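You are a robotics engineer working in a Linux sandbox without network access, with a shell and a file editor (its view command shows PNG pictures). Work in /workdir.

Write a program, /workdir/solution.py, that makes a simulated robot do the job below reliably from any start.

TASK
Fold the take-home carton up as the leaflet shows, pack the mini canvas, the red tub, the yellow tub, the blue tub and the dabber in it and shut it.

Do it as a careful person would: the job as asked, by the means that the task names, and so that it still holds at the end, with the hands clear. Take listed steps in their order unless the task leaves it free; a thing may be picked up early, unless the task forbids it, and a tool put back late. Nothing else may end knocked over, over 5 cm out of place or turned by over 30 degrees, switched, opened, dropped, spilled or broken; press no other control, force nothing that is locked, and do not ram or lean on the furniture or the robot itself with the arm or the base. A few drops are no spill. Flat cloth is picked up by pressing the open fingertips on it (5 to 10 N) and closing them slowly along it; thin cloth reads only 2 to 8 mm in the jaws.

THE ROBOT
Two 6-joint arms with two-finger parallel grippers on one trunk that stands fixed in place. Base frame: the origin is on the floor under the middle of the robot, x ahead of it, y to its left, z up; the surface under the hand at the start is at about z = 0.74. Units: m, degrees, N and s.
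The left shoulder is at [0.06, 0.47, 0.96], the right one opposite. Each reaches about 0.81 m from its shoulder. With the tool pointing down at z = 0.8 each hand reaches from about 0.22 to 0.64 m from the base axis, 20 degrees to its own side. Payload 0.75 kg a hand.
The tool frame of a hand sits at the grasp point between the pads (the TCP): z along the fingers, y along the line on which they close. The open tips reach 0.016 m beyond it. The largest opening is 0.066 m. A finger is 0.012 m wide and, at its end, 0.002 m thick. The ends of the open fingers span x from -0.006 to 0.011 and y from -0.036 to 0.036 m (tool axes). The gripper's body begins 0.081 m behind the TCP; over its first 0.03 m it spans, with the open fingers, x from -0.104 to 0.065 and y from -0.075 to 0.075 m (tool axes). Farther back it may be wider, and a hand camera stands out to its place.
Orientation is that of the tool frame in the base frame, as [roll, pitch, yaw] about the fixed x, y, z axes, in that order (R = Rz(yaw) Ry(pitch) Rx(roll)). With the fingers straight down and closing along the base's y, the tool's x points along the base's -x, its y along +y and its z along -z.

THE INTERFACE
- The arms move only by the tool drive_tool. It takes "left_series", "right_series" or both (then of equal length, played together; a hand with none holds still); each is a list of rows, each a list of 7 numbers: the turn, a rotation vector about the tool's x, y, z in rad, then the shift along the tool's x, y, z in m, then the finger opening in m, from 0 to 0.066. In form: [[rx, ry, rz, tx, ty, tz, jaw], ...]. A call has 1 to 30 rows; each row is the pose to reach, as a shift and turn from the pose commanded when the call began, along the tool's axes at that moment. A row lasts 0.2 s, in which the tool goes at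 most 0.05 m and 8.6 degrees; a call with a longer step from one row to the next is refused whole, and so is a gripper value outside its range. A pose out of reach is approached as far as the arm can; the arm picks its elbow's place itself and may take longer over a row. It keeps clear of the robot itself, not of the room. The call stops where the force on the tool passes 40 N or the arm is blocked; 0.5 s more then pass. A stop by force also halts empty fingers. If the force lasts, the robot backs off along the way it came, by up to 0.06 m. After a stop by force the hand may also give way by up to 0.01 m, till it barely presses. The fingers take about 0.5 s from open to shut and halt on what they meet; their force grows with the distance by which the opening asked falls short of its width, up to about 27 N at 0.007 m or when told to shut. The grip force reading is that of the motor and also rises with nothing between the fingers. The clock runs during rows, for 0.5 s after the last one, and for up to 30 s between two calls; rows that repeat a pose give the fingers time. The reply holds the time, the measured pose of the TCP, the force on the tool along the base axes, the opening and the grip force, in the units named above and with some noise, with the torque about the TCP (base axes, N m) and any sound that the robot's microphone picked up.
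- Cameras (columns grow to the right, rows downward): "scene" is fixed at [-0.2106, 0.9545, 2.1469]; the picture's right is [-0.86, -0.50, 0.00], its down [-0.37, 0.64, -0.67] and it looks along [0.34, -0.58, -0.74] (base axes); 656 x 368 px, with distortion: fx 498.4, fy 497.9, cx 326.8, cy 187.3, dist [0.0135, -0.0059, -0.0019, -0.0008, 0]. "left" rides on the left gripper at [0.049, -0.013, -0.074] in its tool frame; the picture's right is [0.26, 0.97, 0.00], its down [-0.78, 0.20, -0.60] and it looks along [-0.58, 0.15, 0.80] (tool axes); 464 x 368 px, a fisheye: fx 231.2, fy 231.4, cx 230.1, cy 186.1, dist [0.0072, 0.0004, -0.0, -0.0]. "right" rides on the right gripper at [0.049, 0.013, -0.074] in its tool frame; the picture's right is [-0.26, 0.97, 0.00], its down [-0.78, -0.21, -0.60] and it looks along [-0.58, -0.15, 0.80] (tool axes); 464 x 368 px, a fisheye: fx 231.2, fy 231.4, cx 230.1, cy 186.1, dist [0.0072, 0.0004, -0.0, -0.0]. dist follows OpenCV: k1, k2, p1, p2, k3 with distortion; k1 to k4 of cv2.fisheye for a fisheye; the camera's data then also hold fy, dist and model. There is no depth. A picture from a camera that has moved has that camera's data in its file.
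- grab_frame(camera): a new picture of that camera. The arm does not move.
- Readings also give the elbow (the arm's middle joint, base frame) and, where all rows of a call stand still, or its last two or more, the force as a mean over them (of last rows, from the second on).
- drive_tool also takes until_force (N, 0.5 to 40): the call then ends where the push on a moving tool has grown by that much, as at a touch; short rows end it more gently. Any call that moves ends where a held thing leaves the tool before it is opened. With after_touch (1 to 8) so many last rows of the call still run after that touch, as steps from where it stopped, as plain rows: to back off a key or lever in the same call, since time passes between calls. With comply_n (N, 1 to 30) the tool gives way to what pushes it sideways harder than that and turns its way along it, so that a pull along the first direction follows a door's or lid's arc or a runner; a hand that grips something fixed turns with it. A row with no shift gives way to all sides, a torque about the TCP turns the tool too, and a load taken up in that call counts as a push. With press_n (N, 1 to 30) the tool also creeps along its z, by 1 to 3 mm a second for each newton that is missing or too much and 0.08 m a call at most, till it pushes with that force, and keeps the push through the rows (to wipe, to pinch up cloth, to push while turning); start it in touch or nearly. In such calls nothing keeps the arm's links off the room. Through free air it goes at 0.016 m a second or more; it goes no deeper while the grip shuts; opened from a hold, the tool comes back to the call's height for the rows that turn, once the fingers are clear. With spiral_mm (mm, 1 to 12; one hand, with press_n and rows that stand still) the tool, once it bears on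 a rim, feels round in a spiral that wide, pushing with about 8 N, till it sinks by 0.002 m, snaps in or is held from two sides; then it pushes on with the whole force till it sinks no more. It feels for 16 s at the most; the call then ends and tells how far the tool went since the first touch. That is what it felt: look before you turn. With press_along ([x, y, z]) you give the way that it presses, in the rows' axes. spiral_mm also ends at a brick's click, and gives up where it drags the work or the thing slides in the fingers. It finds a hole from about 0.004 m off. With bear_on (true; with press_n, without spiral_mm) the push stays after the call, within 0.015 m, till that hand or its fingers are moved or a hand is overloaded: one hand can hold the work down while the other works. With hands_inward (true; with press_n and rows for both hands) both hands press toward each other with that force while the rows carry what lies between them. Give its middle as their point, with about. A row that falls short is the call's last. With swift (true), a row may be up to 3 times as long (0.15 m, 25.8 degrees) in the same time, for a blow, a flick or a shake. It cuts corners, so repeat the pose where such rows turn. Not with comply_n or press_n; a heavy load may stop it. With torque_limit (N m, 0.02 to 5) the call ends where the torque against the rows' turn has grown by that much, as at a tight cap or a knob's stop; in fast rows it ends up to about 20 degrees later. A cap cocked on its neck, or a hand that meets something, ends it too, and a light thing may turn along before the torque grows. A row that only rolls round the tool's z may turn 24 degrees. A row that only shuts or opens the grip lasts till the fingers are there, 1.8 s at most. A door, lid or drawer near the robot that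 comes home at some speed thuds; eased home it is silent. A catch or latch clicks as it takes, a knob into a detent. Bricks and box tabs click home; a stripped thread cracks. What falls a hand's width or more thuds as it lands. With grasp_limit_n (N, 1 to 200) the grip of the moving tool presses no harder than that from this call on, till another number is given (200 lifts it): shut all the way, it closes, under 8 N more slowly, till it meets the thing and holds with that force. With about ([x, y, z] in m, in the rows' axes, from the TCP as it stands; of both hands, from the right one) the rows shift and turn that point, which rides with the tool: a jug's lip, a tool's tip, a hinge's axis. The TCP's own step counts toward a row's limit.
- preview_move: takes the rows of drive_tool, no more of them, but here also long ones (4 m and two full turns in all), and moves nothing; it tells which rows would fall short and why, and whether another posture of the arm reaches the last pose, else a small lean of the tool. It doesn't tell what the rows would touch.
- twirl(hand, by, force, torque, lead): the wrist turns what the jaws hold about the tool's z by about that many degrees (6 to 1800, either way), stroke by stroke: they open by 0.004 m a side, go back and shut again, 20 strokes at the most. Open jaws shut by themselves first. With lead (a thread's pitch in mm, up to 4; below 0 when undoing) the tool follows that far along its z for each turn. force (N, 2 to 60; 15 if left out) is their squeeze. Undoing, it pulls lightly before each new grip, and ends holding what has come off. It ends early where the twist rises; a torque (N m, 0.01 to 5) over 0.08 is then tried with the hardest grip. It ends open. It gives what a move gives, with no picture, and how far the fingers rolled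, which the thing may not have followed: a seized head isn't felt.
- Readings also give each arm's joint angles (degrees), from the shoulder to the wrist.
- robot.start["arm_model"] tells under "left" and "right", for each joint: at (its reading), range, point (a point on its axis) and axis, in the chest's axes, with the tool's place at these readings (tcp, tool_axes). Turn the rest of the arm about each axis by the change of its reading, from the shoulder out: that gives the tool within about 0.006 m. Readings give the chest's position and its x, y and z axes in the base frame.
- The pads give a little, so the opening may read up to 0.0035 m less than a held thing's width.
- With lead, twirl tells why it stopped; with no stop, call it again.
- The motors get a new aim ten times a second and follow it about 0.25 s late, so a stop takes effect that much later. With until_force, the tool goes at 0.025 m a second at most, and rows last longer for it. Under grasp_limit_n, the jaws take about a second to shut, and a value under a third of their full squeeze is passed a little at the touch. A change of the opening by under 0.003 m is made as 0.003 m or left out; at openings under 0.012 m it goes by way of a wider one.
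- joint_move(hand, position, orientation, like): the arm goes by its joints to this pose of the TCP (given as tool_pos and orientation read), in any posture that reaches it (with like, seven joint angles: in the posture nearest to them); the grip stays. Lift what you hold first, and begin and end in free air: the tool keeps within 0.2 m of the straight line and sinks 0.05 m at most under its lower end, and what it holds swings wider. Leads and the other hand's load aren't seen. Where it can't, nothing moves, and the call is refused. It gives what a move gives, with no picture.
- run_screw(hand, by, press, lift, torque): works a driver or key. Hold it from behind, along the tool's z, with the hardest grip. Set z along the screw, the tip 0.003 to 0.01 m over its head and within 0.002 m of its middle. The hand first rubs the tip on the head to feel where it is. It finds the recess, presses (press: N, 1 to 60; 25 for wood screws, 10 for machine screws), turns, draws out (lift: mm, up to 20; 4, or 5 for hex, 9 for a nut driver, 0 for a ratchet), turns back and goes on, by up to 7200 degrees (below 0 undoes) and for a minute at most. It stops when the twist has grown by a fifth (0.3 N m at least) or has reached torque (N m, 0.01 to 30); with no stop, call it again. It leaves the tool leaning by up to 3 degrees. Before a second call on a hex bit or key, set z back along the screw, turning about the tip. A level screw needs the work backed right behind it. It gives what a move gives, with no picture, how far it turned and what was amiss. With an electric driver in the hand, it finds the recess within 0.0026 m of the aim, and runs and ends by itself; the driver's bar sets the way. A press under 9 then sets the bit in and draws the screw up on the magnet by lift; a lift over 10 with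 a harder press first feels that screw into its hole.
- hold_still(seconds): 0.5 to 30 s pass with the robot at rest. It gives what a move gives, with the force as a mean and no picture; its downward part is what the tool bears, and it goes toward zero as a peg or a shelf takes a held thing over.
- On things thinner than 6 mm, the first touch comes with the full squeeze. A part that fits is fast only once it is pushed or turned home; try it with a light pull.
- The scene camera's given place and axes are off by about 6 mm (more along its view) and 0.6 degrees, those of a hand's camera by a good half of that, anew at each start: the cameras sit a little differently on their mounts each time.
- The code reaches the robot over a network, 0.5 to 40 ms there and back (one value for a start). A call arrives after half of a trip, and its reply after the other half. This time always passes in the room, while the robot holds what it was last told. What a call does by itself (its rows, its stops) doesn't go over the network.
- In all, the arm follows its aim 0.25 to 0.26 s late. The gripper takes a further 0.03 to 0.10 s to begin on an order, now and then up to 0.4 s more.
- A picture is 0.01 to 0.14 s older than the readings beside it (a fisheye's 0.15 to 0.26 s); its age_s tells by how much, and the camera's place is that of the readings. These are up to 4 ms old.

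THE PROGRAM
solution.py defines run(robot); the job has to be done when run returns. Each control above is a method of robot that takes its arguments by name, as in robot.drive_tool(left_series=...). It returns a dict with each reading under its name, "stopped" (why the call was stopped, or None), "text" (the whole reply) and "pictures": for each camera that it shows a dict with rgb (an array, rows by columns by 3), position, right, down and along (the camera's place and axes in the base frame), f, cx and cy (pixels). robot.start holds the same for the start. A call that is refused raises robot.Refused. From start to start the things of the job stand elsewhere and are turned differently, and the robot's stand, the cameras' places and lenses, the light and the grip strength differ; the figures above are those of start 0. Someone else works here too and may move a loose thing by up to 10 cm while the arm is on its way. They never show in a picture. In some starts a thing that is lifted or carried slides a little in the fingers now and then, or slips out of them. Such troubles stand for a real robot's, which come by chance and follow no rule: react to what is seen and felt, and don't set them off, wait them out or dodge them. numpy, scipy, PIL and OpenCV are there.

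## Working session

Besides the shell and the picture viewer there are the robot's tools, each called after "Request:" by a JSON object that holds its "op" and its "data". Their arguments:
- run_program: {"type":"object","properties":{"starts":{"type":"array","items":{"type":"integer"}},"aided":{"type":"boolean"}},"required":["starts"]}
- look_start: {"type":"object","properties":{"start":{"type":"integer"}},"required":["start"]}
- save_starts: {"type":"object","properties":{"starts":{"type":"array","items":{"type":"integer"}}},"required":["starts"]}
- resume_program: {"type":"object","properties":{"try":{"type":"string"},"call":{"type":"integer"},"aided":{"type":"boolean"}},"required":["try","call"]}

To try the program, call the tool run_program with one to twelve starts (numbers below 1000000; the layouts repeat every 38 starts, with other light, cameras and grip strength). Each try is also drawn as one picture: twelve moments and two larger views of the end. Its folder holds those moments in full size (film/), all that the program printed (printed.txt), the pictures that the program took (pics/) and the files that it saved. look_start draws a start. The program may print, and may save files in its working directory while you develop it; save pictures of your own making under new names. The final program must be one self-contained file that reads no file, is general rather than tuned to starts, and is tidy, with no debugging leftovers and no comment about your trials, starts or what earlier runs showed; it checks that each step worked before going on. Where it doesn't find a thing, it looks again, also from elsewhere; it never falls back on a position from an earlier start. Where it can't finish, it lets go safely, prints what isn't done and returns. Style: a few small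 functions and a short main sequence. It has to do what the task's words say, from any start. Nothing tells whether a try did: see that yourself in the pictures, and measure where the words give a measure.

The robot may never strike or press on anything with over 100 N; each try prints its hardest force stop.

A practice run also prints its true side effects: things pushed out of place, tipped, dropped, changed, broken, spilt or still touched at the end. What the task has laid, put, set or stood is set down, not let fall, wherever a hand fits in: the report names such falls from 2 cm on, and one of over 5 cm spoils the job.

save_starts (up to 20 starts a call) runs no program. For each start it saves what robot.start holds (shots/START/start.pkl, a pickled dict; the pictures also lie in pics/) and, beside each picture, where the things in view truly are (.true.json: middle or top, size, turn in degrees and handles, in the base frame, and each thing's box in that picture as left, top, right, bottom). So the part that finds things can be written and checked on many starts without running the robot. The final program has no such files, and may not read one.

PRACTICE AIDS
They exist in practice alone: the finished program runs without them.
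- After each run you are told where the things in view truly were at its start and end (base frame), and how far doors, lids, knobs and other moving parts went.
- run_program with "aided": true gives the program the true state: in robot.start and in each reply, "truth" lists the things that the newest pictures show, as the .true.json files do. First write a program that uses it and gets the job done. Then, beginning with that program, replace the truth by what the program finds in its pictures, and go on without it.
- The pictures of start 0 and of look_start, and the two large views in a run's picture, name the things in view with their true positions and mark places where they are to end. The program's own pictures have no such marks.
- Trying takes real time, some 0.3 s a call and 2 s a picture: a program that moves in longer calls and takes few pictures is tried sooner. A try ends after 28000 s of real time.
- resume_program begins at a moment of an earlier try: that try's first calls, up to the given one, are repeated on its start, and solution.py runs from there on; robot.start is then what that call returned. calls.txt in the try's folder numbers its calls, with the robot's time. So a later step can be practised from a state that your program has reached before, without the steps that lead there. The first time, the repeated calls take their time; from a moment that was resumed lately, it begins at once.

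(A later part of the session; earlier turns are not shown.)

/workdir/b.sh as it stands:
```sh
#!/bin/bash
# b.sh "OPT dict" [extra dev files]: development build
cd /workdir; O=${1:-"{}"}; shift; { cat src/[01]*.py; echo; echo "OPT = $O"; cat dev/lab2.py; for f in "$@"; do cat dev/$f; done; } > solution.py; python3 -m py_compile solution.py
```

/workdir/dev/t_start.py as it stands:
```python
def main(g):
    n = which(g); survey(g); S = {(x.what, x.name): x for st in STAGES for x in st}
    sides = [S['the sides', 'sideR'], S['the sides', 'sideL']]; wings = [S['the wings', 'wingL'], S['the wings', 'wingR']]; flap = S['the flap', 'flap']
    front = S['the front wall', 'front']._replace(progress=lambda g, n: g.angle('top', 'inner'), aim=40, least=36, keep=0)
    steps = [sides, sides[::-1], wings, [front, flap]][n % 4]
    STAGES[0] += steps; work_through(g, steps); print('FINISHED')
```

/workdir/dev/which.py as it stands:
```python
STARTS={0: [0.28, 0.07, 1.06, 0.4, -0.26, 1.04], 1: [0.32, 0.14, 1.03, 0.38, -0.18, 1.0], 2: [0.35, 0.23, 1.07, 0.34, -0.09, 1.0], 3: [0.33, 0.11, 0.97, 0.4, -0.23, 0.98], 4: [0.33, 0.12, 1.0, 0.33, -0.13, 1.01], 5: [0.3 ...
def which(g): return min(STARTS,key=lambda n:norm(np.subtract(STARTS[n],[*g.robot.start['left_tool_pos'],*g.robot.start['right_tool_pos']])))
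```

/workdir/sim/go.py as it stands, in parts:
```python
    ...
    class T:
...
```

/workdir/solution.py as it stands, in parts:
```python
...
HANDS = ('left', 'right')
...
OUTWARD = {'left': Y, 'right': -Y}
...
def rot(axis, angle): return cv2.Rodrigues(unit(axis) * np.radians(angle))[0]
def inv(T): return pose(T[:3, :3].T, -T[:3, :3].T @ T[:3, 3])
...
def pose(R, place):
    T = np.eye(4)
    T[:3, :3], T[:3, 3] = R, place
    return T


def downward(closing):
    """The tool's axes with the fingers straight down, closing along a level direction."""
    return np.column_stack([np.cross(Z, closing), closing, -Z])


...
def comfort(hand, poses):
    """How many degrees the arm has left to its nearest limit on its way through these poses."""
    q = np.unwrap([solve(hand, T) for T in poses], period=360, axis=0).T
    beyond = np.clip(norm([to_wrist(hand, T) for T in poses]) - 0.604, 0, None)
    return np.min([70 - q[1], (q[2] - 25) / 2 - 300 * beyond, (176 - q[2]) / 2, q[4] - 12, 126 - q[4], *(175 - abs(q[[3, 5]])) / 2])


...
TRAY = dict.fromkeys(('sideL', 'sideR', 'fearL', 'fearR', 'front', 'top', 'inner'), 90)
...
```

```bash
cd /workdir; cat > dev/probe.py <<'E'
def probe(g):
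    rng = np.random.default_rng(0); out = []; t0 = time.time()
    def orient(): return rot(rot(Z, rng.uniform(0, 360)) @ X, rng.uniform(0, 42)) @ downward(rot(Z, rng.uniform(0, 360)) @ X)
    while len(out) < 260:
        if len(out) % 2:
            h = HANDS[rng.integers(2)]; R = orient(); y = rng.uniform(-.12, .4) * OUTWARD[h][1]; z = rng.uniform(.755, .8)
            paths = {h: [pose(R, [x, y, z]) for x in np.arange(.37, .15, -.008)]}
        else:
            c = np.array([rng.uniform(.3, .48), rng.uniform(-.15, .15), .76]); d = rot(Z, rng.uniform(-80, 80)) @ Y; Rs = [orient(), orient()]
            paths = {h: [pose(R, c + k * d * s) for s in np.arange(.14, .0, -.005)] for h, k, R in zip(HANDS, (1, -1), Rs)}
        if min(comfort(h, P) for h, P in paths.items()) < 3: continue
        call = {}
        for h, P in paths.items():
            L = [inv(g.arm[h].command) @ T for T in P]
            call[h + '_series'] = [[*Rotation.from_matrix(T[:3, :3]).as_rotvec().tolist(), *T[:3, 3].tolist(), 0.03] for T in L]
        try: text = g.robot._r.preview_move(**call)['text']
        except g.robot.Refused as e: text = 'REFUSED ' + str(e)
        out.append((paths, text)); pickle.dump(out, open('probe.pkl', 'wb'))
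        if time.time() - t0 > 700: break
E
sed -i 's/    n = which(g); survey(g);/    n = which(g)\n    if n == 0: return probe(g)\n    survey(g);/' dev/t_start.py; ./b.sh "dict(log=1,until=125,mend=1)" which.py probe.py t_start.py; tail -32 solution.py | head -3
cat > scratch/bg1.sh <<'E'
cd /workdir
GREP='^(UPSET|WRONG|GAVEUP|ERROR|ACT|  ->)|Error|!!' python3 sim/batch.py - "C=(.39,-.02,40),edge=.26,off=1,mu_f=.7,mu_c=.45,opts=dict(log=1,first='lid',until=10,touch=1),fold=TRAY(wingL=52,wingR=52,flap=98,back=48,lid=14)" "seed=1" "seed=2,mu_f=.4" "seed=3,mu_f=1"  > scratch/bg1.txt 2>&1
E
nohup bash scratch/bg1.sh >/dev/null 2>&1 &
```

```text
    views = views_from(g, STATIONS[1])
    for hand, camera in g.camera.items(): camera.tint = table_tint([view for view in views if view.hand == hand])
    g.adopt(views, [g.belief])
```

Request:
{"op": "run_program", "data": {"starts": [0,1,2,3,4,5,6,7,8,10,11,12], "aided": true}}

```text
start 0: the program ran to its end; ended at 19 s after 262 calls; force stops 0; side effects: none; picture: runs/039_start0/film.png
truly, at the start (base frame, m): take-home carton middle [0.484, -0.184, 0.741], turned 19.0 degrees; mini canvas middle [0.512, -0.541, 0.754], turned -134.0 degrees; take-home carton inside top [0.483, -0.182, 0.743], turned 19.0 degrees; red tub middle [0.449, 0.401, 0.756], turned -155.0 degrees; yellow tub middle [0.479, 0.336, 0.756], turned -115.0 degrees; blue tub middle [0.51, 0.27, 0.756], turned -75.0 degrees; dabber middle [0.433, -0.458, 0.754], turned -44.0 degrees; take-home carton left side middle [0.374, -0.221, 0.741], turned to 0.0 degrees (shut 90.0, open 0.0); take-home carton left front ear middle [0.413, -0.337, 0.741], turned to -0.0 degrees (shut 90.0, open 0.0); take-home carton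 front wall middle [0.522, -0.298, 0.741], turned to -0.0 degrees (shut 90.0, open 0.0); take-home carton left lid wing middle [0.307, 0.01, 0.741], turned to 0.0 degrees (shut 90.0, open 0.0); take-home carton wall top middle [0.531, -0.324, 0.741], turned to -0.0 degrees (shut 90.0, open 0.0); take-home carton left back ear middle [0.336, -0.107, 0.741], turned to 0.0 degrees (shut 90.0, open 0.0); take-home carton inner wall middle [0.539, -0.35, 0.741], turned to 0.0 degrees (shut 90.0, open 0.0); take-home carton lid flap middle [0.373, 0.145, 0.741], turned to 0.0 degrees (shut 90.0, open 0.0); take-home carton lid middle [0.408, 0.04, 0.741], turned to 0.0 degrees (shut 90.0, open 0.0)
truly, at the end (base frame, m): take-home carton middle [0.484, -0.184, 0.741], turned 19.0 degrees; mini canvas middle [0.512, -0.541, 0.754], turned -134.0 degrees; take-home carton inside top [0.483, -0.182, 0.743], turned 19.0 degrees; red tub middle [0.449, 0.401, 0.756], turned -155.0 degrees; yellow tub middle [0.479, 0.336, 0.756], turned -115.0 degrees; blue tub middle [0.51, 0.27, 0.756], turned -75.0 degrees; dabber middle [0.433, -0.458, 0.754], turned -44.0 degrees; take-home carton left front ear middle [0.413, -0.337, 0.741], turned to -0.0 degrees (shut 90.0, open 0.0); take-home carton left side middle [0.374, -0.221, 0.741], turned to 0.0 degrees (shut 90.0, open 0.0); tub board middle [0.49, 0.332, 0.749], turned -155.0 degrees; take-home carton lid flap middle [0.373, 0.145, 0.741], turned to 0.0 degrees (shut 90.0, open 0.0); take-home carton front wall middle [0.522, -0.298, 0.741], turned to -0.0 degrees (shut 90.0, open 0.0); take-home carton wall top middle [0.531, -0.324, 0.741], turned to -0.0 degrees (shut 90.0, open 0.0); take-home carton inner wall middle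 [0.539, -0.35, 0.741], turned to 0.0 degrees (shut 90.0, open 0.0); take-home carton left back ear middle [0.336, -0.107, 0.741], turned to 0.0 degrees (shut 90.0, open 0.0); canvas board middle [0.469, -0.5, 0.749], turned -134.0 degrees
truly, parts that move: take-home carton left side turns from 90 (shut) to 0 (open) degrees: 0 at the start, 0 to 0 on the way, 0 at the end; take-home carton left front ear turns from 90 (shut) to 0 (open) degrees: -0 at the start, -0 to -0 on the way, -0 at the end; take-home carton front wall turns from 90 (shut) to 0 (open) degrees: -0 at the start, -0 to -0 on the way, -0 at the end; take-home carton left lid wing turns from 90 (shut) to 0 (open) degrees: 0 at the start, 0 to 0 on the way, 0 at the end; take-home carton wall top turns from 90 (shut) to 0 (open) degrees: -0 at the start, -0 to -0 on the way, -0 at the end; take-home carton left back ear turns from 90 (shut) to 0 (open) degrees: 0 at the start, 0 to 0 on the way, 0 at the end; take-home carton inner wall turns from 90 (shut) to 0 (open) degrees: 0 at the start, 0 to 0 on the way, 0 at the end; take-home carton lid flap turns from 90 (shut) to 0 (open) degrees: 0 at the start, 0 to 0 on the way, 0 at the end

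start 1: the program ran to its end; ended at 127 s after 113 calls; force stops 0; side effects: none; picture: runs/039_start1/film.png
truly, at the start (base frame, m): take-home carton middle [0.439, -0.062, 0.741], turned 16.0 degrees; mini canvas middle [0.466, -0.38, 0.754], turned 76.0 degrees; take-home carton inside top [0.439, -0.06, 0.743], turned 16.0 degrees; red tub middle [0.318, 0.373, 0.756], turned -61.0 degrees; yellow tub middle [0.381, 0.409, 0.756], turned -21.0 degrees; blue tub middle [0.443, 0.444, 0.756], turned 19.0 degrees; dabber middle [0.576, -0.412, 0.754], turned 166.0 degrees; take-home carton left front ear middle [0.361, -0.211, 0.741], turned to -0.0 degrees (shut 90.0, open 0.0); take-home carton front wall middle [0.472, -0.178, 0.741], turned to -0.0 degrees (shut 90.0, open 0.0); take-home carton left side middle [0.328, -0.093, 0.741], turned to 0.0 degrees (shut 90.0, open 0.0); take-home carton wall top middle [0.479, -0.204, 0.741], turned to -0.0 degrees (shut 90.0, open 0.0); take-home carton inner wall middle [0.486, -0.23, 0.741], turned to 0.0 degrees (shut 90.0, open 0.0); take-home carton left lid wing middle [0.273, 0.141, 0.741], turned to 0.0 degrees (shut 90.0, open 0.0); take-home carton lid middle [0.376, 0.166, 0.741], turned to 0.0 degrees (shut 90.0, open 0.0); take-home carton left back ear middle [0.296, 0.023, 0.741], turned to 0.0 degrees (shut 90.0, open 0.0); take-home carton back wall middle [0.407, 0.055, 0.741], turned to -0.0 degrees (shut 90.0, open 0.0)
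truly, at the end (base frame, m): take-home carton middle [0.372, -0.113, 0.742], turned 9.0 degrees; mini canvas middle [0.466, -0.38, 0.754], turned 76.0 degrees; take-home carton inside top [0.372, -0.111, 0.743], turned 9.0 degrees; red tub middle [0.318, 0.373, 0.756], turned -61.0 degrees; yellow tub middle [0.381, 0.409, 0.756], turned -21.0 degrees; blue tub middle [0.443, 0.444, 0.756], turned 19.0 degrees; dabber middle [0.576, -0.412, 0.754], turned 166.0 degrees; take-home carton left side middle [0.276, -0.128, 0.765], turned to 77.2 degrees (shut 90.0, open 0.0); take-home carton right side middle [0.486, -0.095, 0.742], turned to 1.6 degrees (shut 90.0, open 0.0); take-home carton left back ear middle [0.257, -0.009, 0.765], turned to -0.6 degrees (shut 90.0, open 0.0); take-home carton back wall middle [0.353, 0.006, 0.742], turned to -0.0 degrees (shut 90.0, open 0.0); take-home carton right front ear middle [0.505, -0.216, 0.742], turned to 0.6 degrees (shut 90.0, open 0.0); take-home carton left front ear middle [0.295, -0.249, 0.765], turned to -0.6 degrees (shut 90.0, open 0.0); take-home carton front wall middle [0.391, -0.232, 0.742], turned to 0.2 degrees (shut 90.0, open 0.0); take-home carton right back ear middle [0.467, 0.024, 0.742], turned to 0.1 degrees (shut 90.0, open 0.0); take-home carton wall top middle [0.395, -0.259, 0.742], turned to -0.0 degrees (shut 90.0, open 0.0)
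truly, parts that move: take-home carton left front ear turns from 90 (shut) to 0 (open) degrees: -0 at the start, -8.6 to -0 on the way, -0.6 at the end; take-home carton front wall turns from 90 (shut) to 0 (open) degrees: -0 at the start, -0 to 0.4 on the way, 0.2 at the end; take-home carton left side turns from 90 (shut) to 0 (open) degrees: 0 at the start, 0 to 138.7 on the way, 77.2 at the end; take-home carton wall top turns from 90 (shut) to 0 (open) degrees: -0 at the start, -0 to -0 on the way, -0 at the end; take-home carton inner wall turns from 90 (shut) to 0 (open) degrees: 0 at the start, 0 to 0 on the way, 0 at the end; take-home carton left lid wing turns from 90 (shut) to 0 (open) degrees: 0 at the start, 0 to 0 on the way, 0 at the end; take-home carton lid turns from 90 (shut) to 0 (open) degrees: 0 at the start, 0 to 0 on the way, 0 at the end; take-home carton left back ear turns from 90 (shut) to 0 (open) degrees: 0 at the start, -8.6 to 0 on the way, -0.6 at the end

start 2: the program ran to its end; ended at 102 s after 101 calls; force stops 0; side effects: none; picture: runs/039_start2/film.png
truly, at the start (base frame, m): take-home carton middle [0.442, -0.051, 0.741], turned -16.0 degrees; mini canvas middle [0.51, -0.366, 0.754], turned 70.0 degrees; take-home carton inside top [0.443, -0.049, 0.743], turned -16.0 degrees; red tub middle [0.523, 0.503, 0.756], turned 144.0 degrees; yellow tub middle [0.481, 0.445, 0.756], turned -176.0 degrees; blue tub middle [0.438, 0.387, 0.756], turned -136.0 degrees; dabber middle [0.617, -0.409, 0.754], turned 160.0 degrees; take-home carton left front ear middle [0.298, -0.137, 0.741], turned to -0.0 degrees (shut 90.0, open 0.0); take-home carton left side middle [0.331, -0.019, 0.741],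 turned to 0.0 degrees (shut 90.0, open 0.0); take-home carton front wall middle [0.409, -0.167, 0.741], turned to -0.0 degrees (shut 90.0, open 0.0); take-home carton wall top middle [0.402, -0.193, 0.741], turned to -0.0 degrees (shut 90.0, open 0.0); take-home carton inner wall middle [0.394, -0.219, 0.741], turned to 0.0 degrees (shut 90.0, open 0.0); take-home carton left back ear middle [0.364, 0.096, 0.741], turned to 0.0 degrees (shut 90.0, open 0.0); take-home carton left lid wing middle [0.406, 0.208, 0.741], turned to 0.0 degrees (shut 90.0, open 0.0); take-home carton back wall middle [0.475, 0.065, 0.741], turned to -0.0 degrees (shut 90.0, open 0.0); take-home carton right front ear middle [0.52, -0.2, 0.741], turned to -0.0 degrees (shut 90.0, open 0.0)
truly, at the end (base frame, m): take-home carton middle [0.389, -0.11, 0.742], turned -4.0 degrees; mini canvas middle [0.51, -0.366, 0.754], turned 70.0 degrees; take-home carton inside top [0.389, -0.108, 0.743], turned -4.0 degrees; red tub middle [0.523, 0.503, 0.756], turned 144.0 degrees; yellow tub middle [0.481, 0.445, 0.756], turned -176.0 degrees; blue tub middle [0.438, 0.387, 0.756], turned -136.0 degrees; dabber middle [0.617, -0.409, 0.754], turned 160.0 degrees; take-home carton inner wall middle [0.377, -0.285, 0.742], turned to 0.0 degrees (shut 90.0, open 0.0); take-home carton wall top middle [0.379, -0.258, 0.742], turned to -0.0 degrees (shut 90.0, open 0.0); take-home carton front wall middle [0.381, -0.23, 0.742], turned to 0.0 degrees (shut 90.0, open 0.0); take-home carton left front ear middle [0.265, -0.224, 0.742], turned to 0.0 degrees (shut 90.0, open 0.0); take-home carton lid flap middle [0.412, 0.237, 0.742], turned to 0.1 degrees (shut 90.0, open 0.0); tub board middle [0.482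, 0.434, 0.749], turned 144.0 degrees; take-home carton left lid wing middle [0.306, 0.136, 0.755], turned to 48.1 degrees (shut 90.0, open 0.0); take-home carton right front ear middle [0.496, -0.24, 0.742], turned to 0.0 degrees (shut 90.0, open 0.0); take-home carton lid middle [0.405, 0.126, 0.741], turned to 0.0 degrees (shut 90.0, open 0.0)
truly, parts that move: take-home carton left front ear turns from 90 (shut) to 0 (open) degrees: -0 at the start, -0 to -0 on the way, 0 at the end; take-home carton left side turns from 90 (shut) to 0 (open) degrees: 0 at the start, 0 to 0 on the way, 0 at the end; take-home carton front wall turns from 90 (shut) to 0 (open) degrees: -0 at the start, -0 to -0 on the way, 0 at the end; take-home carton wall top turns from 90 (shut) to 0 (open) degrees: -0 at the start, -0 to -0 on the way, -0 at the end; take-home carton inner wall turns from 90 (shut) to 0 (open) degrees: 0 at the start, 0 to 0 on the way, 0 at the end; take-home carton left back ear turns from 90 (shut) to 0 (open) degrees: 0 at the start, 0 to 0 on the way, 0 at the end; take-home carton left lid wing turns from 90 (shut) to 0 (open) degrees: 0 at the start, 0 to 91.4 on the way, 48.1 at the end; take-home carton back wall turns from 90 (shut) to 0 (open) degrees: -0 at the start, -0.1 to -0 on the way, -0 at the end

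start 3: the program ran to its end; ended at 131 s after 119 calls; force stops 0; side effects: none; picture: runs/039_start3/film.png
truly, at the start (base frame, m): take-home carton middle [0.48, -0.109, 0.741], turned -6.0 degrees; mini canvas middle [0.686, -0.398, 0.754], turned -26.0 degrees; take-home carton inside top [0.48, -0.108, 0.743], turned -6.0 degrees; red tub middle [0.441, 0.325, 0.756], turned -79.0 degrees; yellow tub middle [0.511, 0.338, 0.756], turned -39.0 degrees; blue tub middle [0.582, 0.352, 0.756], turned 1.0 degrees; dabber middle [0.632, -0.499, 0.754], turned 64.0 degrees; take-home carton left lid wing middle [0.401, 0.14, 0.741], turned to 0.0 degrees (shut 90.0, open 0.0); take-home carton left front ear middle [0.351, -0.218, 0.741], turned to -0.0 degrees (shut 90.0, open 0.0); take-home carton front wall middle [0.466, -0.229, 0.741], turned to -0.0 degrees (shut 90.0, open 0.0); take-home carton wall top middle [0.463, -0.257, 0.741], turned to -0.0 degrees (shut 90.0, open 0.0); take-home carton left back ear middle [0.378, 0.023, 0.741], turned to 0.0 degrees (shut 90.0, open 0.0); take-home carton inner wall middle [0.46, -0.283, 0.741], turned to 0.0 degrees (shut 90.0, open 0.0); take-home carton left side middle [0.365, -0.097, 0.741], turned to -0.0 degrees (shut 90.0, open 0.0); take-home carton lid middle [0.506, 0.126, 0.741], turned to 0.0 degrees (shut 90.0, open 0.0); take-home carton back wall middle [0.493, 0.011, 0.741], turned to -0.0 degrees (shut 90.0, open 0.0)
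truly, at the end (base frame, m): take-home carton middle [0.491, -0.111, 0.742], turned -6.0 degrees; mini canvas middle [0.686, -0.398, 0.754], turned -26.0 degrees; take-home carton inside top [0.492, -0.109, 0.743], turned -6.0 degrees; red tub middle [0.441, 0.325, 0.756], turned -79.0 degrees; yellow tub middle [0.511, 0.338, 0.756], turned -39.0 degrees; blue tub middle [0.582, 0.352, 0.756], turned 1.0 degrees; dabber middle [0.632, -0.499, 0.754], turned 64.0 degrees; take-home carton lid flap middle [0.53, 0.225, 0.758], turned to 56.0 degrees (shut 90.0, open 0.0); take-home carton back wall middle [0.505, 0.009, 0.742], turned to -0.0 degrees (shut 90.0, open 0.0); take-home carton lid middle [0.518, 0.124, 0.741], turned to 0.0 degrees (shut 90.0, open 0.0); take-home carton left back ear middle [0.39, 0.021, 0.742], turned to 0.0 degrees (shut 90.0, open 0.0); take-home carton left lid wing middle [0.413, 0.139, 0.742], turned to 0.1 degrees (shut 90.0, open 0.0); tub board middle [0.518, 0.348, 0.749], turned -79.0 degrees; take-home carton right lid wing middle [0.624, 0.115, 0.742], turned to 0.1 degrees (shut 90.0, open 0.0); take-home carton right back ear middle [0.62, -0.005, 0.742], turned to 0.0 degrees (shut 90.0, open 0.0); take-home carton left side middle [0.376, -0.098, 0.742], turned to 0.0 degrees (shut 90.0, open 0.0)
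truly, parts that move: take-home carton left lid wing turns from 90 (shut) to 0 (open) degrees: 0 at the start, 0 to 0.1 on the way, 0.1 at the end; take-home carton left front ear turns from 90 (shut) to 0 (open) degrees: -0 at the start, -0 to 0.1 on the way, 0.1 at the end; take-home carton front wall turns from 90 (shut) to 0 (open) degrees: -0 at the start, -0 to 86.5 on the way, 13.8 at the end; take-home carton wall top turns from 90 (shut) to 0 (open) degrees: -0 at the start, -0 to 101.5 on the way, 57.1 at the end; take-home carton left back ear turns from 90 (shut) to 0 (open) degrees: 0 at the start, 0 to 0 on the way, 0 at the end; take-home carton inner wall turns from 90 (shut) to 0 (open) degrees: 0 at the start, -1.6 to 12.6 on the way, 1.1 at the end; take-home carton left side turns from 90 (shut) to 0 (open) degrees: -0 at the start, -0 to -0 on the way, 0 at the end; take-home carton lid turns from 90 (shut) to 0 (open) degrees: 0 at the start, 0 to 0.1 on the way, 0 at the end

start 4: the program ran to its end; ended at 133 s after 116 calls; force stops 0; side effects: none; picture: runs/039_start4/film.png
truly, at the start (base frame, m): take-home carton middle [0.394, -0.141, 0.741], turned -16.0 degrees; mini canvas middle [0.539, -0.444, 0.754], turned -99.0 degrees; take-home carton inside top [0.394, -0.139, 0.743], turned -16.0 degrees; red tub middle [0.461, 0.34, 0.756], turned 54.0 degrees; yellow tub middle [0.403, 0.383, 0.756], turned 94.0 degrees; blue tub middle [0.345, 0.425, 0.756], turned 134.0 degrees; dabber middle [0.426, -0.421, 0.754], turned -9.0 degrees; take-home carton left lid wing middle [0.358, 0.119, 0.741], turned to 0.0 degrees (shut 90.0, open 0.0); take-home carton left side middle [0.283, -0.109, 0.741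], turned to 0.0 degrees (shut 90.0, open 0.0); take-home carton left back ear middle [0.316, 0.007, 0.741], turned to 0.0 degrees (shut 90.0, open 0.0); take-home carton lid middle [0.459, 0.087, 0.741], turned to 0.0 degrees (shut 90.0, open 0.0); take-home carton left front ear middle [0.249, -0.227, 0.741], turned to -0.0 degrees (shut 90.0, open 0.0); take-home carton front wall middle [0.361, -0.257, 0.741], turned to -0.0 degrees (shut 90.0, open 0.0); take-home carton back wall middle [0.427, -0.024, 0.741], turned to -0.0 degrees (shut 90.0, open 0.0); take-home carton lid flap middle [0.489, 0.193, 0.741], turned to 0.0 degrees (shut 90.0, open 0.0); take-home carton wall top middle [0.353, -0.283, 0.741], turned to -0.0 degrees (shut 90.0, open 0.0)
truly, at the end (base frame, m): take-home carton middle [0.394, -0.111, 0.742], turned 0.0 degrees; mini canvas middle [0.539, -0.444, 0.754], turned -99.0 degrees; take-home carton inside top [0.394, -0.109, 0.743], turned 0.0 degrees; red tub middle [0.461, 0.34, 0.756], turned 54.0 degrees; yellow tub middle [0.403, 0.383, 0.756], turned 94.0 degrees; blue tub middle [0.345, 0.425, 0.756], turned 134.0 degrees; dabber middle [0.426, -0.421, 0.754], turned -9.0 degrees; take-home carton right side middle [0.49, -0.111, 0.765], turned to 79.1 degrees (shut 90.0, open 0.0); take-home carton right back ear middle [0.491, 0.009, 0.765], turned to -0.5 degrees (shut 90.0, open 0.0); take-home carton right front ear middle [0.49, -0.234, 0.765], turned to -0.5 degrees (shut 90.0, open 0.0); take-home carton back wall middle [0.395, 0.01, 0.742], turned to -0.1 degrees (shut 90.0, open 0.0); tub board middle [0.392, 0.381, 0.749], turned 54.0 degrees; take-home carton front wall middle [0.394, -0.232, 0.742], turned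 to 0.1 degrees (shut 90.0, open 0.0); take-home carton lid flap middle [0.395, 0.236, 0.742], turned to 0.0 degrees (shut 90.0, open 0.0); take-home carton wall top middle [0.394, -0.259, 0.742], turned to -0.0 degrees (shut 90.0, open 0.0); take-home carton left side middle [0.278, -0.111, 0.742], turned to 0.1 degrees (shut 90.0, open 0.0)
truly, parts that move: take-home carton left lid wing turns from 90 (shut) to 0 (open) degrees: 0 at the start, 0 to 0 on the way, 0 at the end; take-home carton left side turns from 90 (shut) to 0 (open) degrees: 0 at the start, 0 to 0.1 on the way, 0.1 at the end; take-home carton left back ear turns from 90 (shut) to 0 (open) degrees: 0 at the start, 0 to 0 on the way, 0 at the end; take-home carton lid turns from 90 (shut) to 0 (open) degrees: 0 at the start, 0 to 0 on the way, 0 at the end; take-home carton left front ear turns from 90 (shut) to 0 (open) degrees: -0 at the start, -0 to 0.1 on the way, 0.1 at the end; take-home carton front wall turns from 90 (shut) to 0 (open) degrees: -0 at the start, -0 to 0.1 on the way, 0.1 at the end; take-home carton back wall turns from 90 (shut) to 0 (open) degrees: -0 at the start, -0.7 to -0 on the way, -0.1 at the end; take-home carton lid flap turns from 90 (shut) to 0 (open) degrees: 0 at the start, 0 to 0 on the way, 0 at the end

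start 5: the program ran to its end; ended at 131 s after 113 calls; force stops 0; side effects: none; picture: runs/039_start5/film.png
truly, at the start (base frame, m): take-home carton middle [0.474, -0.113, 0.741], turned 0.0 degrees; mini canvas middle [0.42, -0.383, 0.754], turned 2.0 degrees; take-home carton inside top [0.474, -0.111, 0.743], turned 0.0 degrees; red tub middle [0.386, 0.467, 0.756], turned 177.0 degrees; yellow tub middle [0.381, 0.395, 0.756], turned -143.0 degrees; blue tub middle [0.377, 0.324, 0.756], turned -103.0 degrees; dabber middle [0.42, -0.498, 0.754], turned 92.0 degrees; take-home carton left lid wing middle [0.37, 0.127, 0.741], turned to 0.0 degrees (shut 90.0, open 0.0); take-home carton left back ear middle [0.359, 0.008, 0.741], turned to 0.0 degrees (shut 90.0, open 0.0); take-home carton left front ear middle [0.357, -0.235, 0.741], turned to -0.0 degrees (shut 90.0, open 0.0); take-home carton lid middle [0.475, 0.123, 0.741], turned to 0.0 degrees (shut 90.0, open 0.0); take-home carton left side middle [0.358, -0.112, 0.741], turned to 0.0 degrees (shut 90.0, open 0.0); take-home carton front wall middle [0.473, -0.234, 0.741], turned to -0.0 degrees (shut 90.0, open 0.0); take-home carton wall top middle [0.472, -0.261, 0.741], turned to -0.0 degrees (shut 90.0, open 0.0); take-home carton back wall middle [0.475, 0.008, 0.741], turned to -0.0 degrees (shut 90.0, open 0.0); take-home carton lid flap middle [0.476, 0.234, 0.741], turned to 0.0 degrees (shut 90.0, open 0.0)
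truly, at the end (base frame, m): take-home carton middle [0.372, -0.091, 0.742], turned 30.0 degrees; mini canvas middle [0.42, -0.383, 0.754], turned 2.0 degrees; red tub middle [0.376, 0.492, 0.756], turned 162.0 degrees; yellow tub middle [0.355, 0.423, 0.756], turned -157.0 degrees; blue tub middle [0.336, 0.353, 0.756], turned -116.0 degrees; dabber middle [0.42, -0.498, 0.754], turned 92.0 degrees; take-home carton left side middle [0.288, -0.139, 0.765], turned to 78.0 degrees (shut 90.0, open 0.0); take-home carton left back ear middle [0.228, -0.035, 0.765], turned to -0.5 degrees (shut 90.0, open 0.0); take-home carton left front ear middle [0.348, -0.246, 0.765], turned to -0.5 degrees (shut 90.0, open 0.0); take-home carton back wall middle [0.312, 0.013, 0.742], turned to -0.0 degrees (shut 90.0, open 0.0); tub board middle [0.359, 0.414, 0.749], turned 162.0 degrees; take-home carton front wall middle [0.432, -0.196, 0.742], turned to 0.1 degrees (shut 90.0, open 0.0); take-home carton wall top middle [0.445, -0.22, 0.742], turned to -0.1 degrees (shut 90.0, open 0.0); take-home carton right lid wing middle [0.345, 0.169, 0.742], turned to 0.0 degrees (shut 90.0, open 0.0); take-home carton inner wall middle [0.458, -0.243, 0.742], turned to 0.0 degrees (shut 90.0, open 0.0); take-home carton left lid wing middle [0.161, 0.064, 0.742], turned to 0.0 degrees (shut 90.0, open 0.0)
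truly, parts that move: take-home carton left lid wing turns from 90 (shut) to 0 (open) degrees: 0 at the start, 0 to 0 on the way, 0 at the end; take-home carton left back ear turns from 90 (shut) to 0 (open) degrees: 0 at the start, -8.5 to 0 on the way, -0.5 at the end; take-home carton left front ear turns from 90 (shut) to 0 (open) degrees: -0 at the start, -8.5 to -0 on the way, -0.5 at the end; take-home carton lid turns from 90 (shut) to 0 (open) degrees: 0 at the start, -0.1 to 0 on the way, -0 at the end; take-home carton left side turns from 90 (shut) to 0 (open) degrees: 0 at the start, 0 to 138.6 on the way, 78 at the end; take-home carton front wall turns from 90 (shut) to 0 (open) degrees: -0 at the start, -0 to 0.1 on the way, 0.1 at the end; take-home carton wall top turns from 90 (shut) to 0 (open) degrees: -0 at the start, -0.1 to -0 on the way, -0.1 at the end; take-home carton back wall turns from 90 (shut) to 0 (open) degrees: -0 at the start, -0.2 to 0.1 on the way, -0 at the end

start 6: the program ran to its end; ended at 134 s after 126 calls; force stops 0; side effects: none; picture: runs/039_start6/film.png
truly, at the start (base frame, m): take-home carton middle [0.449, -0.066, 0.741], turned -17.0 degrees; mini canvas middle [0.516, -0.457, 0.754], turned 175.0 degrees; take-home carton inside top [0.449, -0.064, 0.743], turned -17.0 degrees; red tub middle [0.5, 0.515, 0.756], turned 167.0 degrees; yellow tub middle [0.483, 0.445, 0.756], turned -153.0 degrees; blue tub middle [0.467, 0.375, 0.756], turned -113.0 degrees; dabber middle [0.531, -0.343, 0.754], turned -95.0 degrees; take-home carton left lid wing middle [0.419, 0.194, 0.741], turned to 0.0 degrees (shut 90.0, open 0.0); take-home carton left front ear middle [0.302, -0.149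, 0.741], turned to -0.0 degrees (shut 90.0, open 0.0); take-home carton left side middle [0.338, -0.032, 0.741], turned to 0.0 degrees (shut 90.0, open 0.0); take-home carton front wall middle [0.413, -0.181, 0.741], turned to -0.0 degrees (shut 90.0, open 0.0); take-home carton left back ear middle [0.374, 0.083, 0.741], turned to 0.0 degrees (shut 90.0, open 0.0); take-home carton wall top middle [0.405, -0.208, 0.741], turned to -0.0 degrees (shut 90.0, open 0.0); take-home carton inner wall middle [0.397, -0.233, 0.741], turned to 0.0 degrees (shut 90.0, open 0.0); take-home carton lid middle [0.519, 0.16, 0.741], turned to 0.0 degrees (shut 90.0, open 0.0); take-home carton lid flap middle [0.552, 0.266, 0.741], turned to 0.0 degrees (shut 90.0, open 0.0)
truly, at the end (base frame, m): take-home carton middle [0.354, -0.131, 0.742], turned -11.0 degrees; mini canvas middle [0.516, -0.457, 0.754], turned 175.0 degrees; take-home carton inside top [0.355, -0.129, 0.743], turned -11.0 degrees; red tub middle [0.5, 0.515, 0.756], turned 167.0 degrees; yellow tub middle [0.483, 0.445, 0.756], turned -153.0 degrees; blue tub middle [0.467, 0.375, 0.756], turned -113.0 degrees; dabber middle [0.531, -0.343, 0.754], turned -95.0 degrees; take-home carton left lid wing middle [0.3, 0.123, 0.755], turned to 44.6 degrees (shut 90.0, open 0.0); take-home carton lid middle [0.398, 0.101, 0.741], turned to 0.0 degrees (shut 90.0, open 0.0); take-home carton right lid wing middle [0.502, 0.085, 0.742], turned to 0.1 degrees (shut 90.0, open 0.0); take-home carton back wall middle [0.377, -0.012, 0.742], turned to -0.0 degrees (shut 90.0, open 0.0); take-home carton right back ear middle [0.49, -0.034, 0.742], turned to 0.1 degrees (shut 90.0, open 0.0); take-home carton lid flap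 middle [0.418, 0.21, 0.742], turned to 0.1 degrees (shut 90.0, open 0.0); take-home carton left back ear middle [0.263, 0.008, 0.742], turned to 0.0 degrees (shut 90.0, open 0.0); take-home carton right side middle [0.468, -0.152, 0.742], turned to 0.0 degrees (shut 90.0, open 0.0); take-home carton left side middle [0.241, -0.11, 0.742], turned to 0.0 degrees (shut 90.0, open 0.0)
truly, parts that move: take-home carton left lid wing turns from 90 (shut) to 0 (open) degrees: 0 at the start, 0 to 85 on the way, 44.6 at the end; take-home carton left front ear turns from 90 (shut) to 0 (open) degrees: -0 at the start, -0 to -0 on the way, -0 at the end; take-home carton left side turns from 90 (shut) to 0 (open) degrees: 0 at the start, 0 to 0 on the way, 0 at the end; take-home carton front wall turns from 90 (shut) to 0 (open) degrees: -0 at the start, -0 to -0 on the way, -0 at the end; take-home carton left back ear turns from 90 (shut) to 0 (open) degrees: 0 at the start, 0 to 0 on the way, 0 at the end; take-home carton wall top turns from 90 (shut) to 0 (open) degrees: -0 at the start, -0 to -0 on the way, -0 at the end; take-home carton inner wall turns from 90 (shut) to 0 (open) degrees: 0 at the start, 0 to 0.1 on the way, 0.1 at the end; take-home carton lid turns from 90 (shut) to 0 (open) degrees: 0 at the start, 0 to 0.1 on the way, 0 at the end

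start 7: the program ran to its end; ended at 139 s after 112 calls; force stops 0; side effects: none; picture: runs/039_start7/film.png
truly, at the start (base frame, m): take-home carton middle [0.465, -0.055, 0.741], turned 29.0 degrees; mini canvas middle [0.42, -0.318, 0.754], turned 60.0 degrees; take-home carton inside top [0.464, -0.053, 0.743], turned 29.0 degrees; red tub middle [0.566, 0.543, 0.756], turned 127.0 degrees; yellow tub middle [0.508, 0.499, 0.756], turned 167.0 degrees; blue tub middle [0.451, 0.455, 0.756], turned -153.0 degrees; dabber middle [0.518, -0.379, 0.754], turned 150.0 degrees; take-home carton left side middle [0.364, -0.111, 0.741], turned to 0.0 degrees (shut 90.0, open 0.0); take-home carton left back ear middle [0.305, -0.007, 0.741], turned to 0.0 degrees (shut 90.0, open 0.0); take-home carton back wall middle [0.406, 0.05, 0.741], turned to -0.0 degrees (shut 90.0, open 0.0); take-home carton lid middle [0.349, 0.151, 0.741], turned to -0.0 degrees (shut 90.0, open 0.0); take-home carton left front ear middle [0.424, -0.218, 0.741], turned to -0.0 degrees (shut 90.0, open 0.0); take-home carton left lid wing middle [0.255, 0.102, 0.741], turned to 0.0 degrees (shut 90.0, open 0.0); take-home carton lid flap middle [0.295, 0.248, 0.741], turned to 0.0 degrees (shut 90.0, open 0.0); take-home carton front wall middle [0.524, -0.16, 0.741], turned to -0.0 degrees (shut 90.0, open 0.0); take-home carton right lid wing middle [0.44, 0.206, 0.741], turned to 0.0 degrees (shut 90.0, open 0.0)
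truly, at the end (base frame, m): take-home carton middle [0.47, -0.054, 0.742], turned 26.0 degrees; take-home carton inside top [0.47, -0.053, 0.743], turned 26.0 degrees; red tub middle [0.566, 0.543, 0.756], turned 127.0 degrees; yellow tub middle [0.508, 0.499, 0.756], turned 167.0 degrees; blue tub middle [0.451, 0.455, 0.756], turned -153.0 degrees; dabber middle [0.518, -0.379, 0.754], turned 150.0 degrees; take-home carton lid flap middle [0.321, 0.258, 0.747], turned to 15.6 degrees (shut 90.0, open 0.0); take-home carton back wall middle [0.418, 0.055, 0.742], turned to -0.0 degrees (shut 90.0, open 0.0); take-home carton lid middle [0.368, 0.159, 0.741], turned to 0.0 degrees (shut 90.0, open 0.0); take-home carton left back ear middle [0.314, 0.004, 0.742], turned to 0.1 degrees (shut 90.0, open 0.0); take-home carton left lid wing middle [0.271, 0.116, 0.742], turned to 0.1 degrees (shut 90.0, open 0.0); take-home carton right lid wing middle [0.462, 0.208, 0.742], turned to 0.1 degrees (shut 90.0, open 0.0); take-home carton right back ear middle [0.523, 0.104, 0.742], turned to 0.1 degrees (shut 90.0, open 0.0); take-home carton left side middle [0.366, -0.104, 0.742], turned to 0.1 degrees (shut 90.0, open 0.0); take-home carton right side middle [0.575, -0.004, 0.742], turned to 0.1 degrees (shut 90.0, open 0.0); tub board middle [0.507, 0.488, 0.749], turned 127.0 degrees
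truly, parts that move: take-home carton left side turns from 90 (shut) to 0 (open) degrees: 0 at the start, 0 to 0.1 on the way, 0.1 at the end; take-home carton left back ear turns from 90 (shut) to 0 (open) degrees: 0 at the start, 0 to 0.1 on the way, 0.1 at the end; take-home carton back wall turns from 90 (shut) to 0 (open) degrees: -0 at the start, -0.1 to -0 on the way, -0 at the end; take-home carton lid turns from 90 (shut) to 0 (open) degrees: -0 at the start, -0 to 0.1 on the way, 0 at the end; take-home carton left front ear turns from 90 (shut) to 0 (open) degrees: -0 at the start, -0 to 0.6 on the way, 0.6 at the end; take-home carton left lid wing turns from 90 (shut) to 0 (open) degrees: 0 at the start, 0 to 0.1 on the way, 0.1 at the end; take-home carton lid flap turns from 90 (shut) to 0 (open) degrees: 0 at the start, 0 to 38.1 on the way, 15.6 at the end; take-home carton front wall turns from 90 (shut) to 0 (open) degrees: -0 at the start, -0 to 82.4 on the way, 11.8 at the end

start 8: the program ran to its end; ended at 128 s after 120 calls; force stops 0; side effects: none; picture: runs/039_start8/film.png
truly, at the start (base frame, m): take-home carton middle [0.376, -0.053, 0.741], turned -5.0 degrees; mini canvas middle [0.491, -0.358, 0.754], turned 94.0 degrees; take-home carton inside top [0.376, -0.051, 0.743], turned -5.0 degrees; red tub middle [0.341, 0.435, 0.756], turned -110.0 degrees; yellow tub middle [0.408, 0.411, 0.756], turned -70.0 degrees; blue tub middle [0.476, 0.386, 0.756], turned -30.0 degrees; dabber middle [0.606, -0.355, 0.754], turned -176.0 degrees; take-home carton front wall middle [0.366, -0.173, 0.741], turned to -0.0 degrees (shut 90.0, open 0.0); take-home carton wall top middle [0.364, -0.201, 0.741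], turned to -0.0 degrees (shut 90.0, open 0.0); take-home carton left front ear middle [0.251, -0.165, 0.741], turned to -0.0 degrees (shut 90.0, open 0.0); take-home carton inner wall middle [0.362, -0.227, 0.741], turned to 0.0 degrees (shut 90.0, open 0.0); take-home carton left side middle [0.261, -0.043, 0.741], turned to -0.0 degrees (shut 90.0, open 0.0); take-home carton right front ear middle [0.481, -0.185, 0.741], turned to -0.0 degrees (shut 90.0, open 0.0); take-home carton right side middle [0.492, -0.063, 0.741], turned to 0.0 degrees (shut 90.0, open 0.0); take-home carton left lid wing middle [0.291, 0.194, 0.741], turned to 0.0 degrees (shut 90.0, open 0.0); take-home carton lid middle [0.396, 0.182, 0.741], turned to 0.0 degrees (shut 90.0, open 0.0)
truly, at the end (base frame, m): take-home carton middle [0.367, -0.082, 0.742], turned -13.0 degrees; mini canvas middle [0.491, -0.358, 0.754], turned 94.0 degrees; take-home carton inside top [0.367, -0.08, 0.743], turned -13.0 degrees; yellow tub middle [0.408, 0.411, 0.756], turned -70.0 degrees; dabber middle [0.606, -0.355, 0.754], turned -176.0 degrees; take-home carton right side middle [0.471, -0.107, 0.76], turned to 49.6 degrees (shut 90.0, open 0.0); take-home carton left side middle [0.254, -0.055, 0.742], turned to 0.1 degrees (shut 90.0, open 0.0); take-home carton right front ear middle [0.443, -0.226, 0.76], turned to 0.0 degrees (shut 90.0, open 0.0); take-home carton front wall middle [0.339, -0.199, 0.742], turned to 0.1 degrees (shut 90.0, open 0.0); take-home carton back wall middle [0.395, 0.036, 0.741], turned to -0.0 degrees (shut 90.0, open 0.0); take-home carton right back ear middle [0.499, 0.01, 0.76], turned to 0.5 degrees (shut 90.0, open 0.0); take-home carton left back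 ear middle [0.283, 0.062, 0.742], turned to 0.2 degrees (shut 90.0, open 0.0); take-home carton left front ear middle [0.226, -0.174, 0.742], turned to 0.1 degrees (shut 90.0, open 0.0); take-home carton wall top middle [0.333, -0.226, 0.742], turned to -0.0 degrees (shut 90.0, open 0.0); take-home carton inner wall middle [0.326, -0.252, 0.742], turned to -0.0 degrees (shut 90.0, open 0.0); take-home carton lid middle [0.422, 0.148, 0.741], turned to 0.0 degrees (shut 90.0, open 0.0)
truly, parts that move: take-home carton front wall turns from 90 (shut) to 0 (open) degrees: -0 at the start, -0 to 0.1 on the way, 0.1 at the end; take-home carton wall top turns from 90 (shut) to 0 (open) degrees: -0 at the start, -0 to -0 on the way, -0 at the end; take-home carton left front ear turns from 90 (shut) to 0 (open) degrees: -0 at the start, -0 to 0.1 on the way, 0.1 at the end; take-home carton inner wall turns from 90 (shut) to 0 (open) degrees: 0 at the start, 0 to 0 on the way, -0 at the end; take-home carton left side turns from 90 (shut) to 0 (open) degrees: -0 at the start, -0 to 0.1 on the way, 0.1 at the end; take-home carton right front ear turns from 90 (shut) to 0 (open) degrees: -0 at the start, -0 to 0.1 on the way, 0 at the end; take-home carton right side turns from 90 (shut) to 0 (open) degrees: 0 at the start, 0 to 93.6 on the way, 49.6 at the end; take-home carton left lid wing turns from 90 (shut) to 0 (open) degrees: 0 at the start, 0 to 0 on the way, 0 at the end

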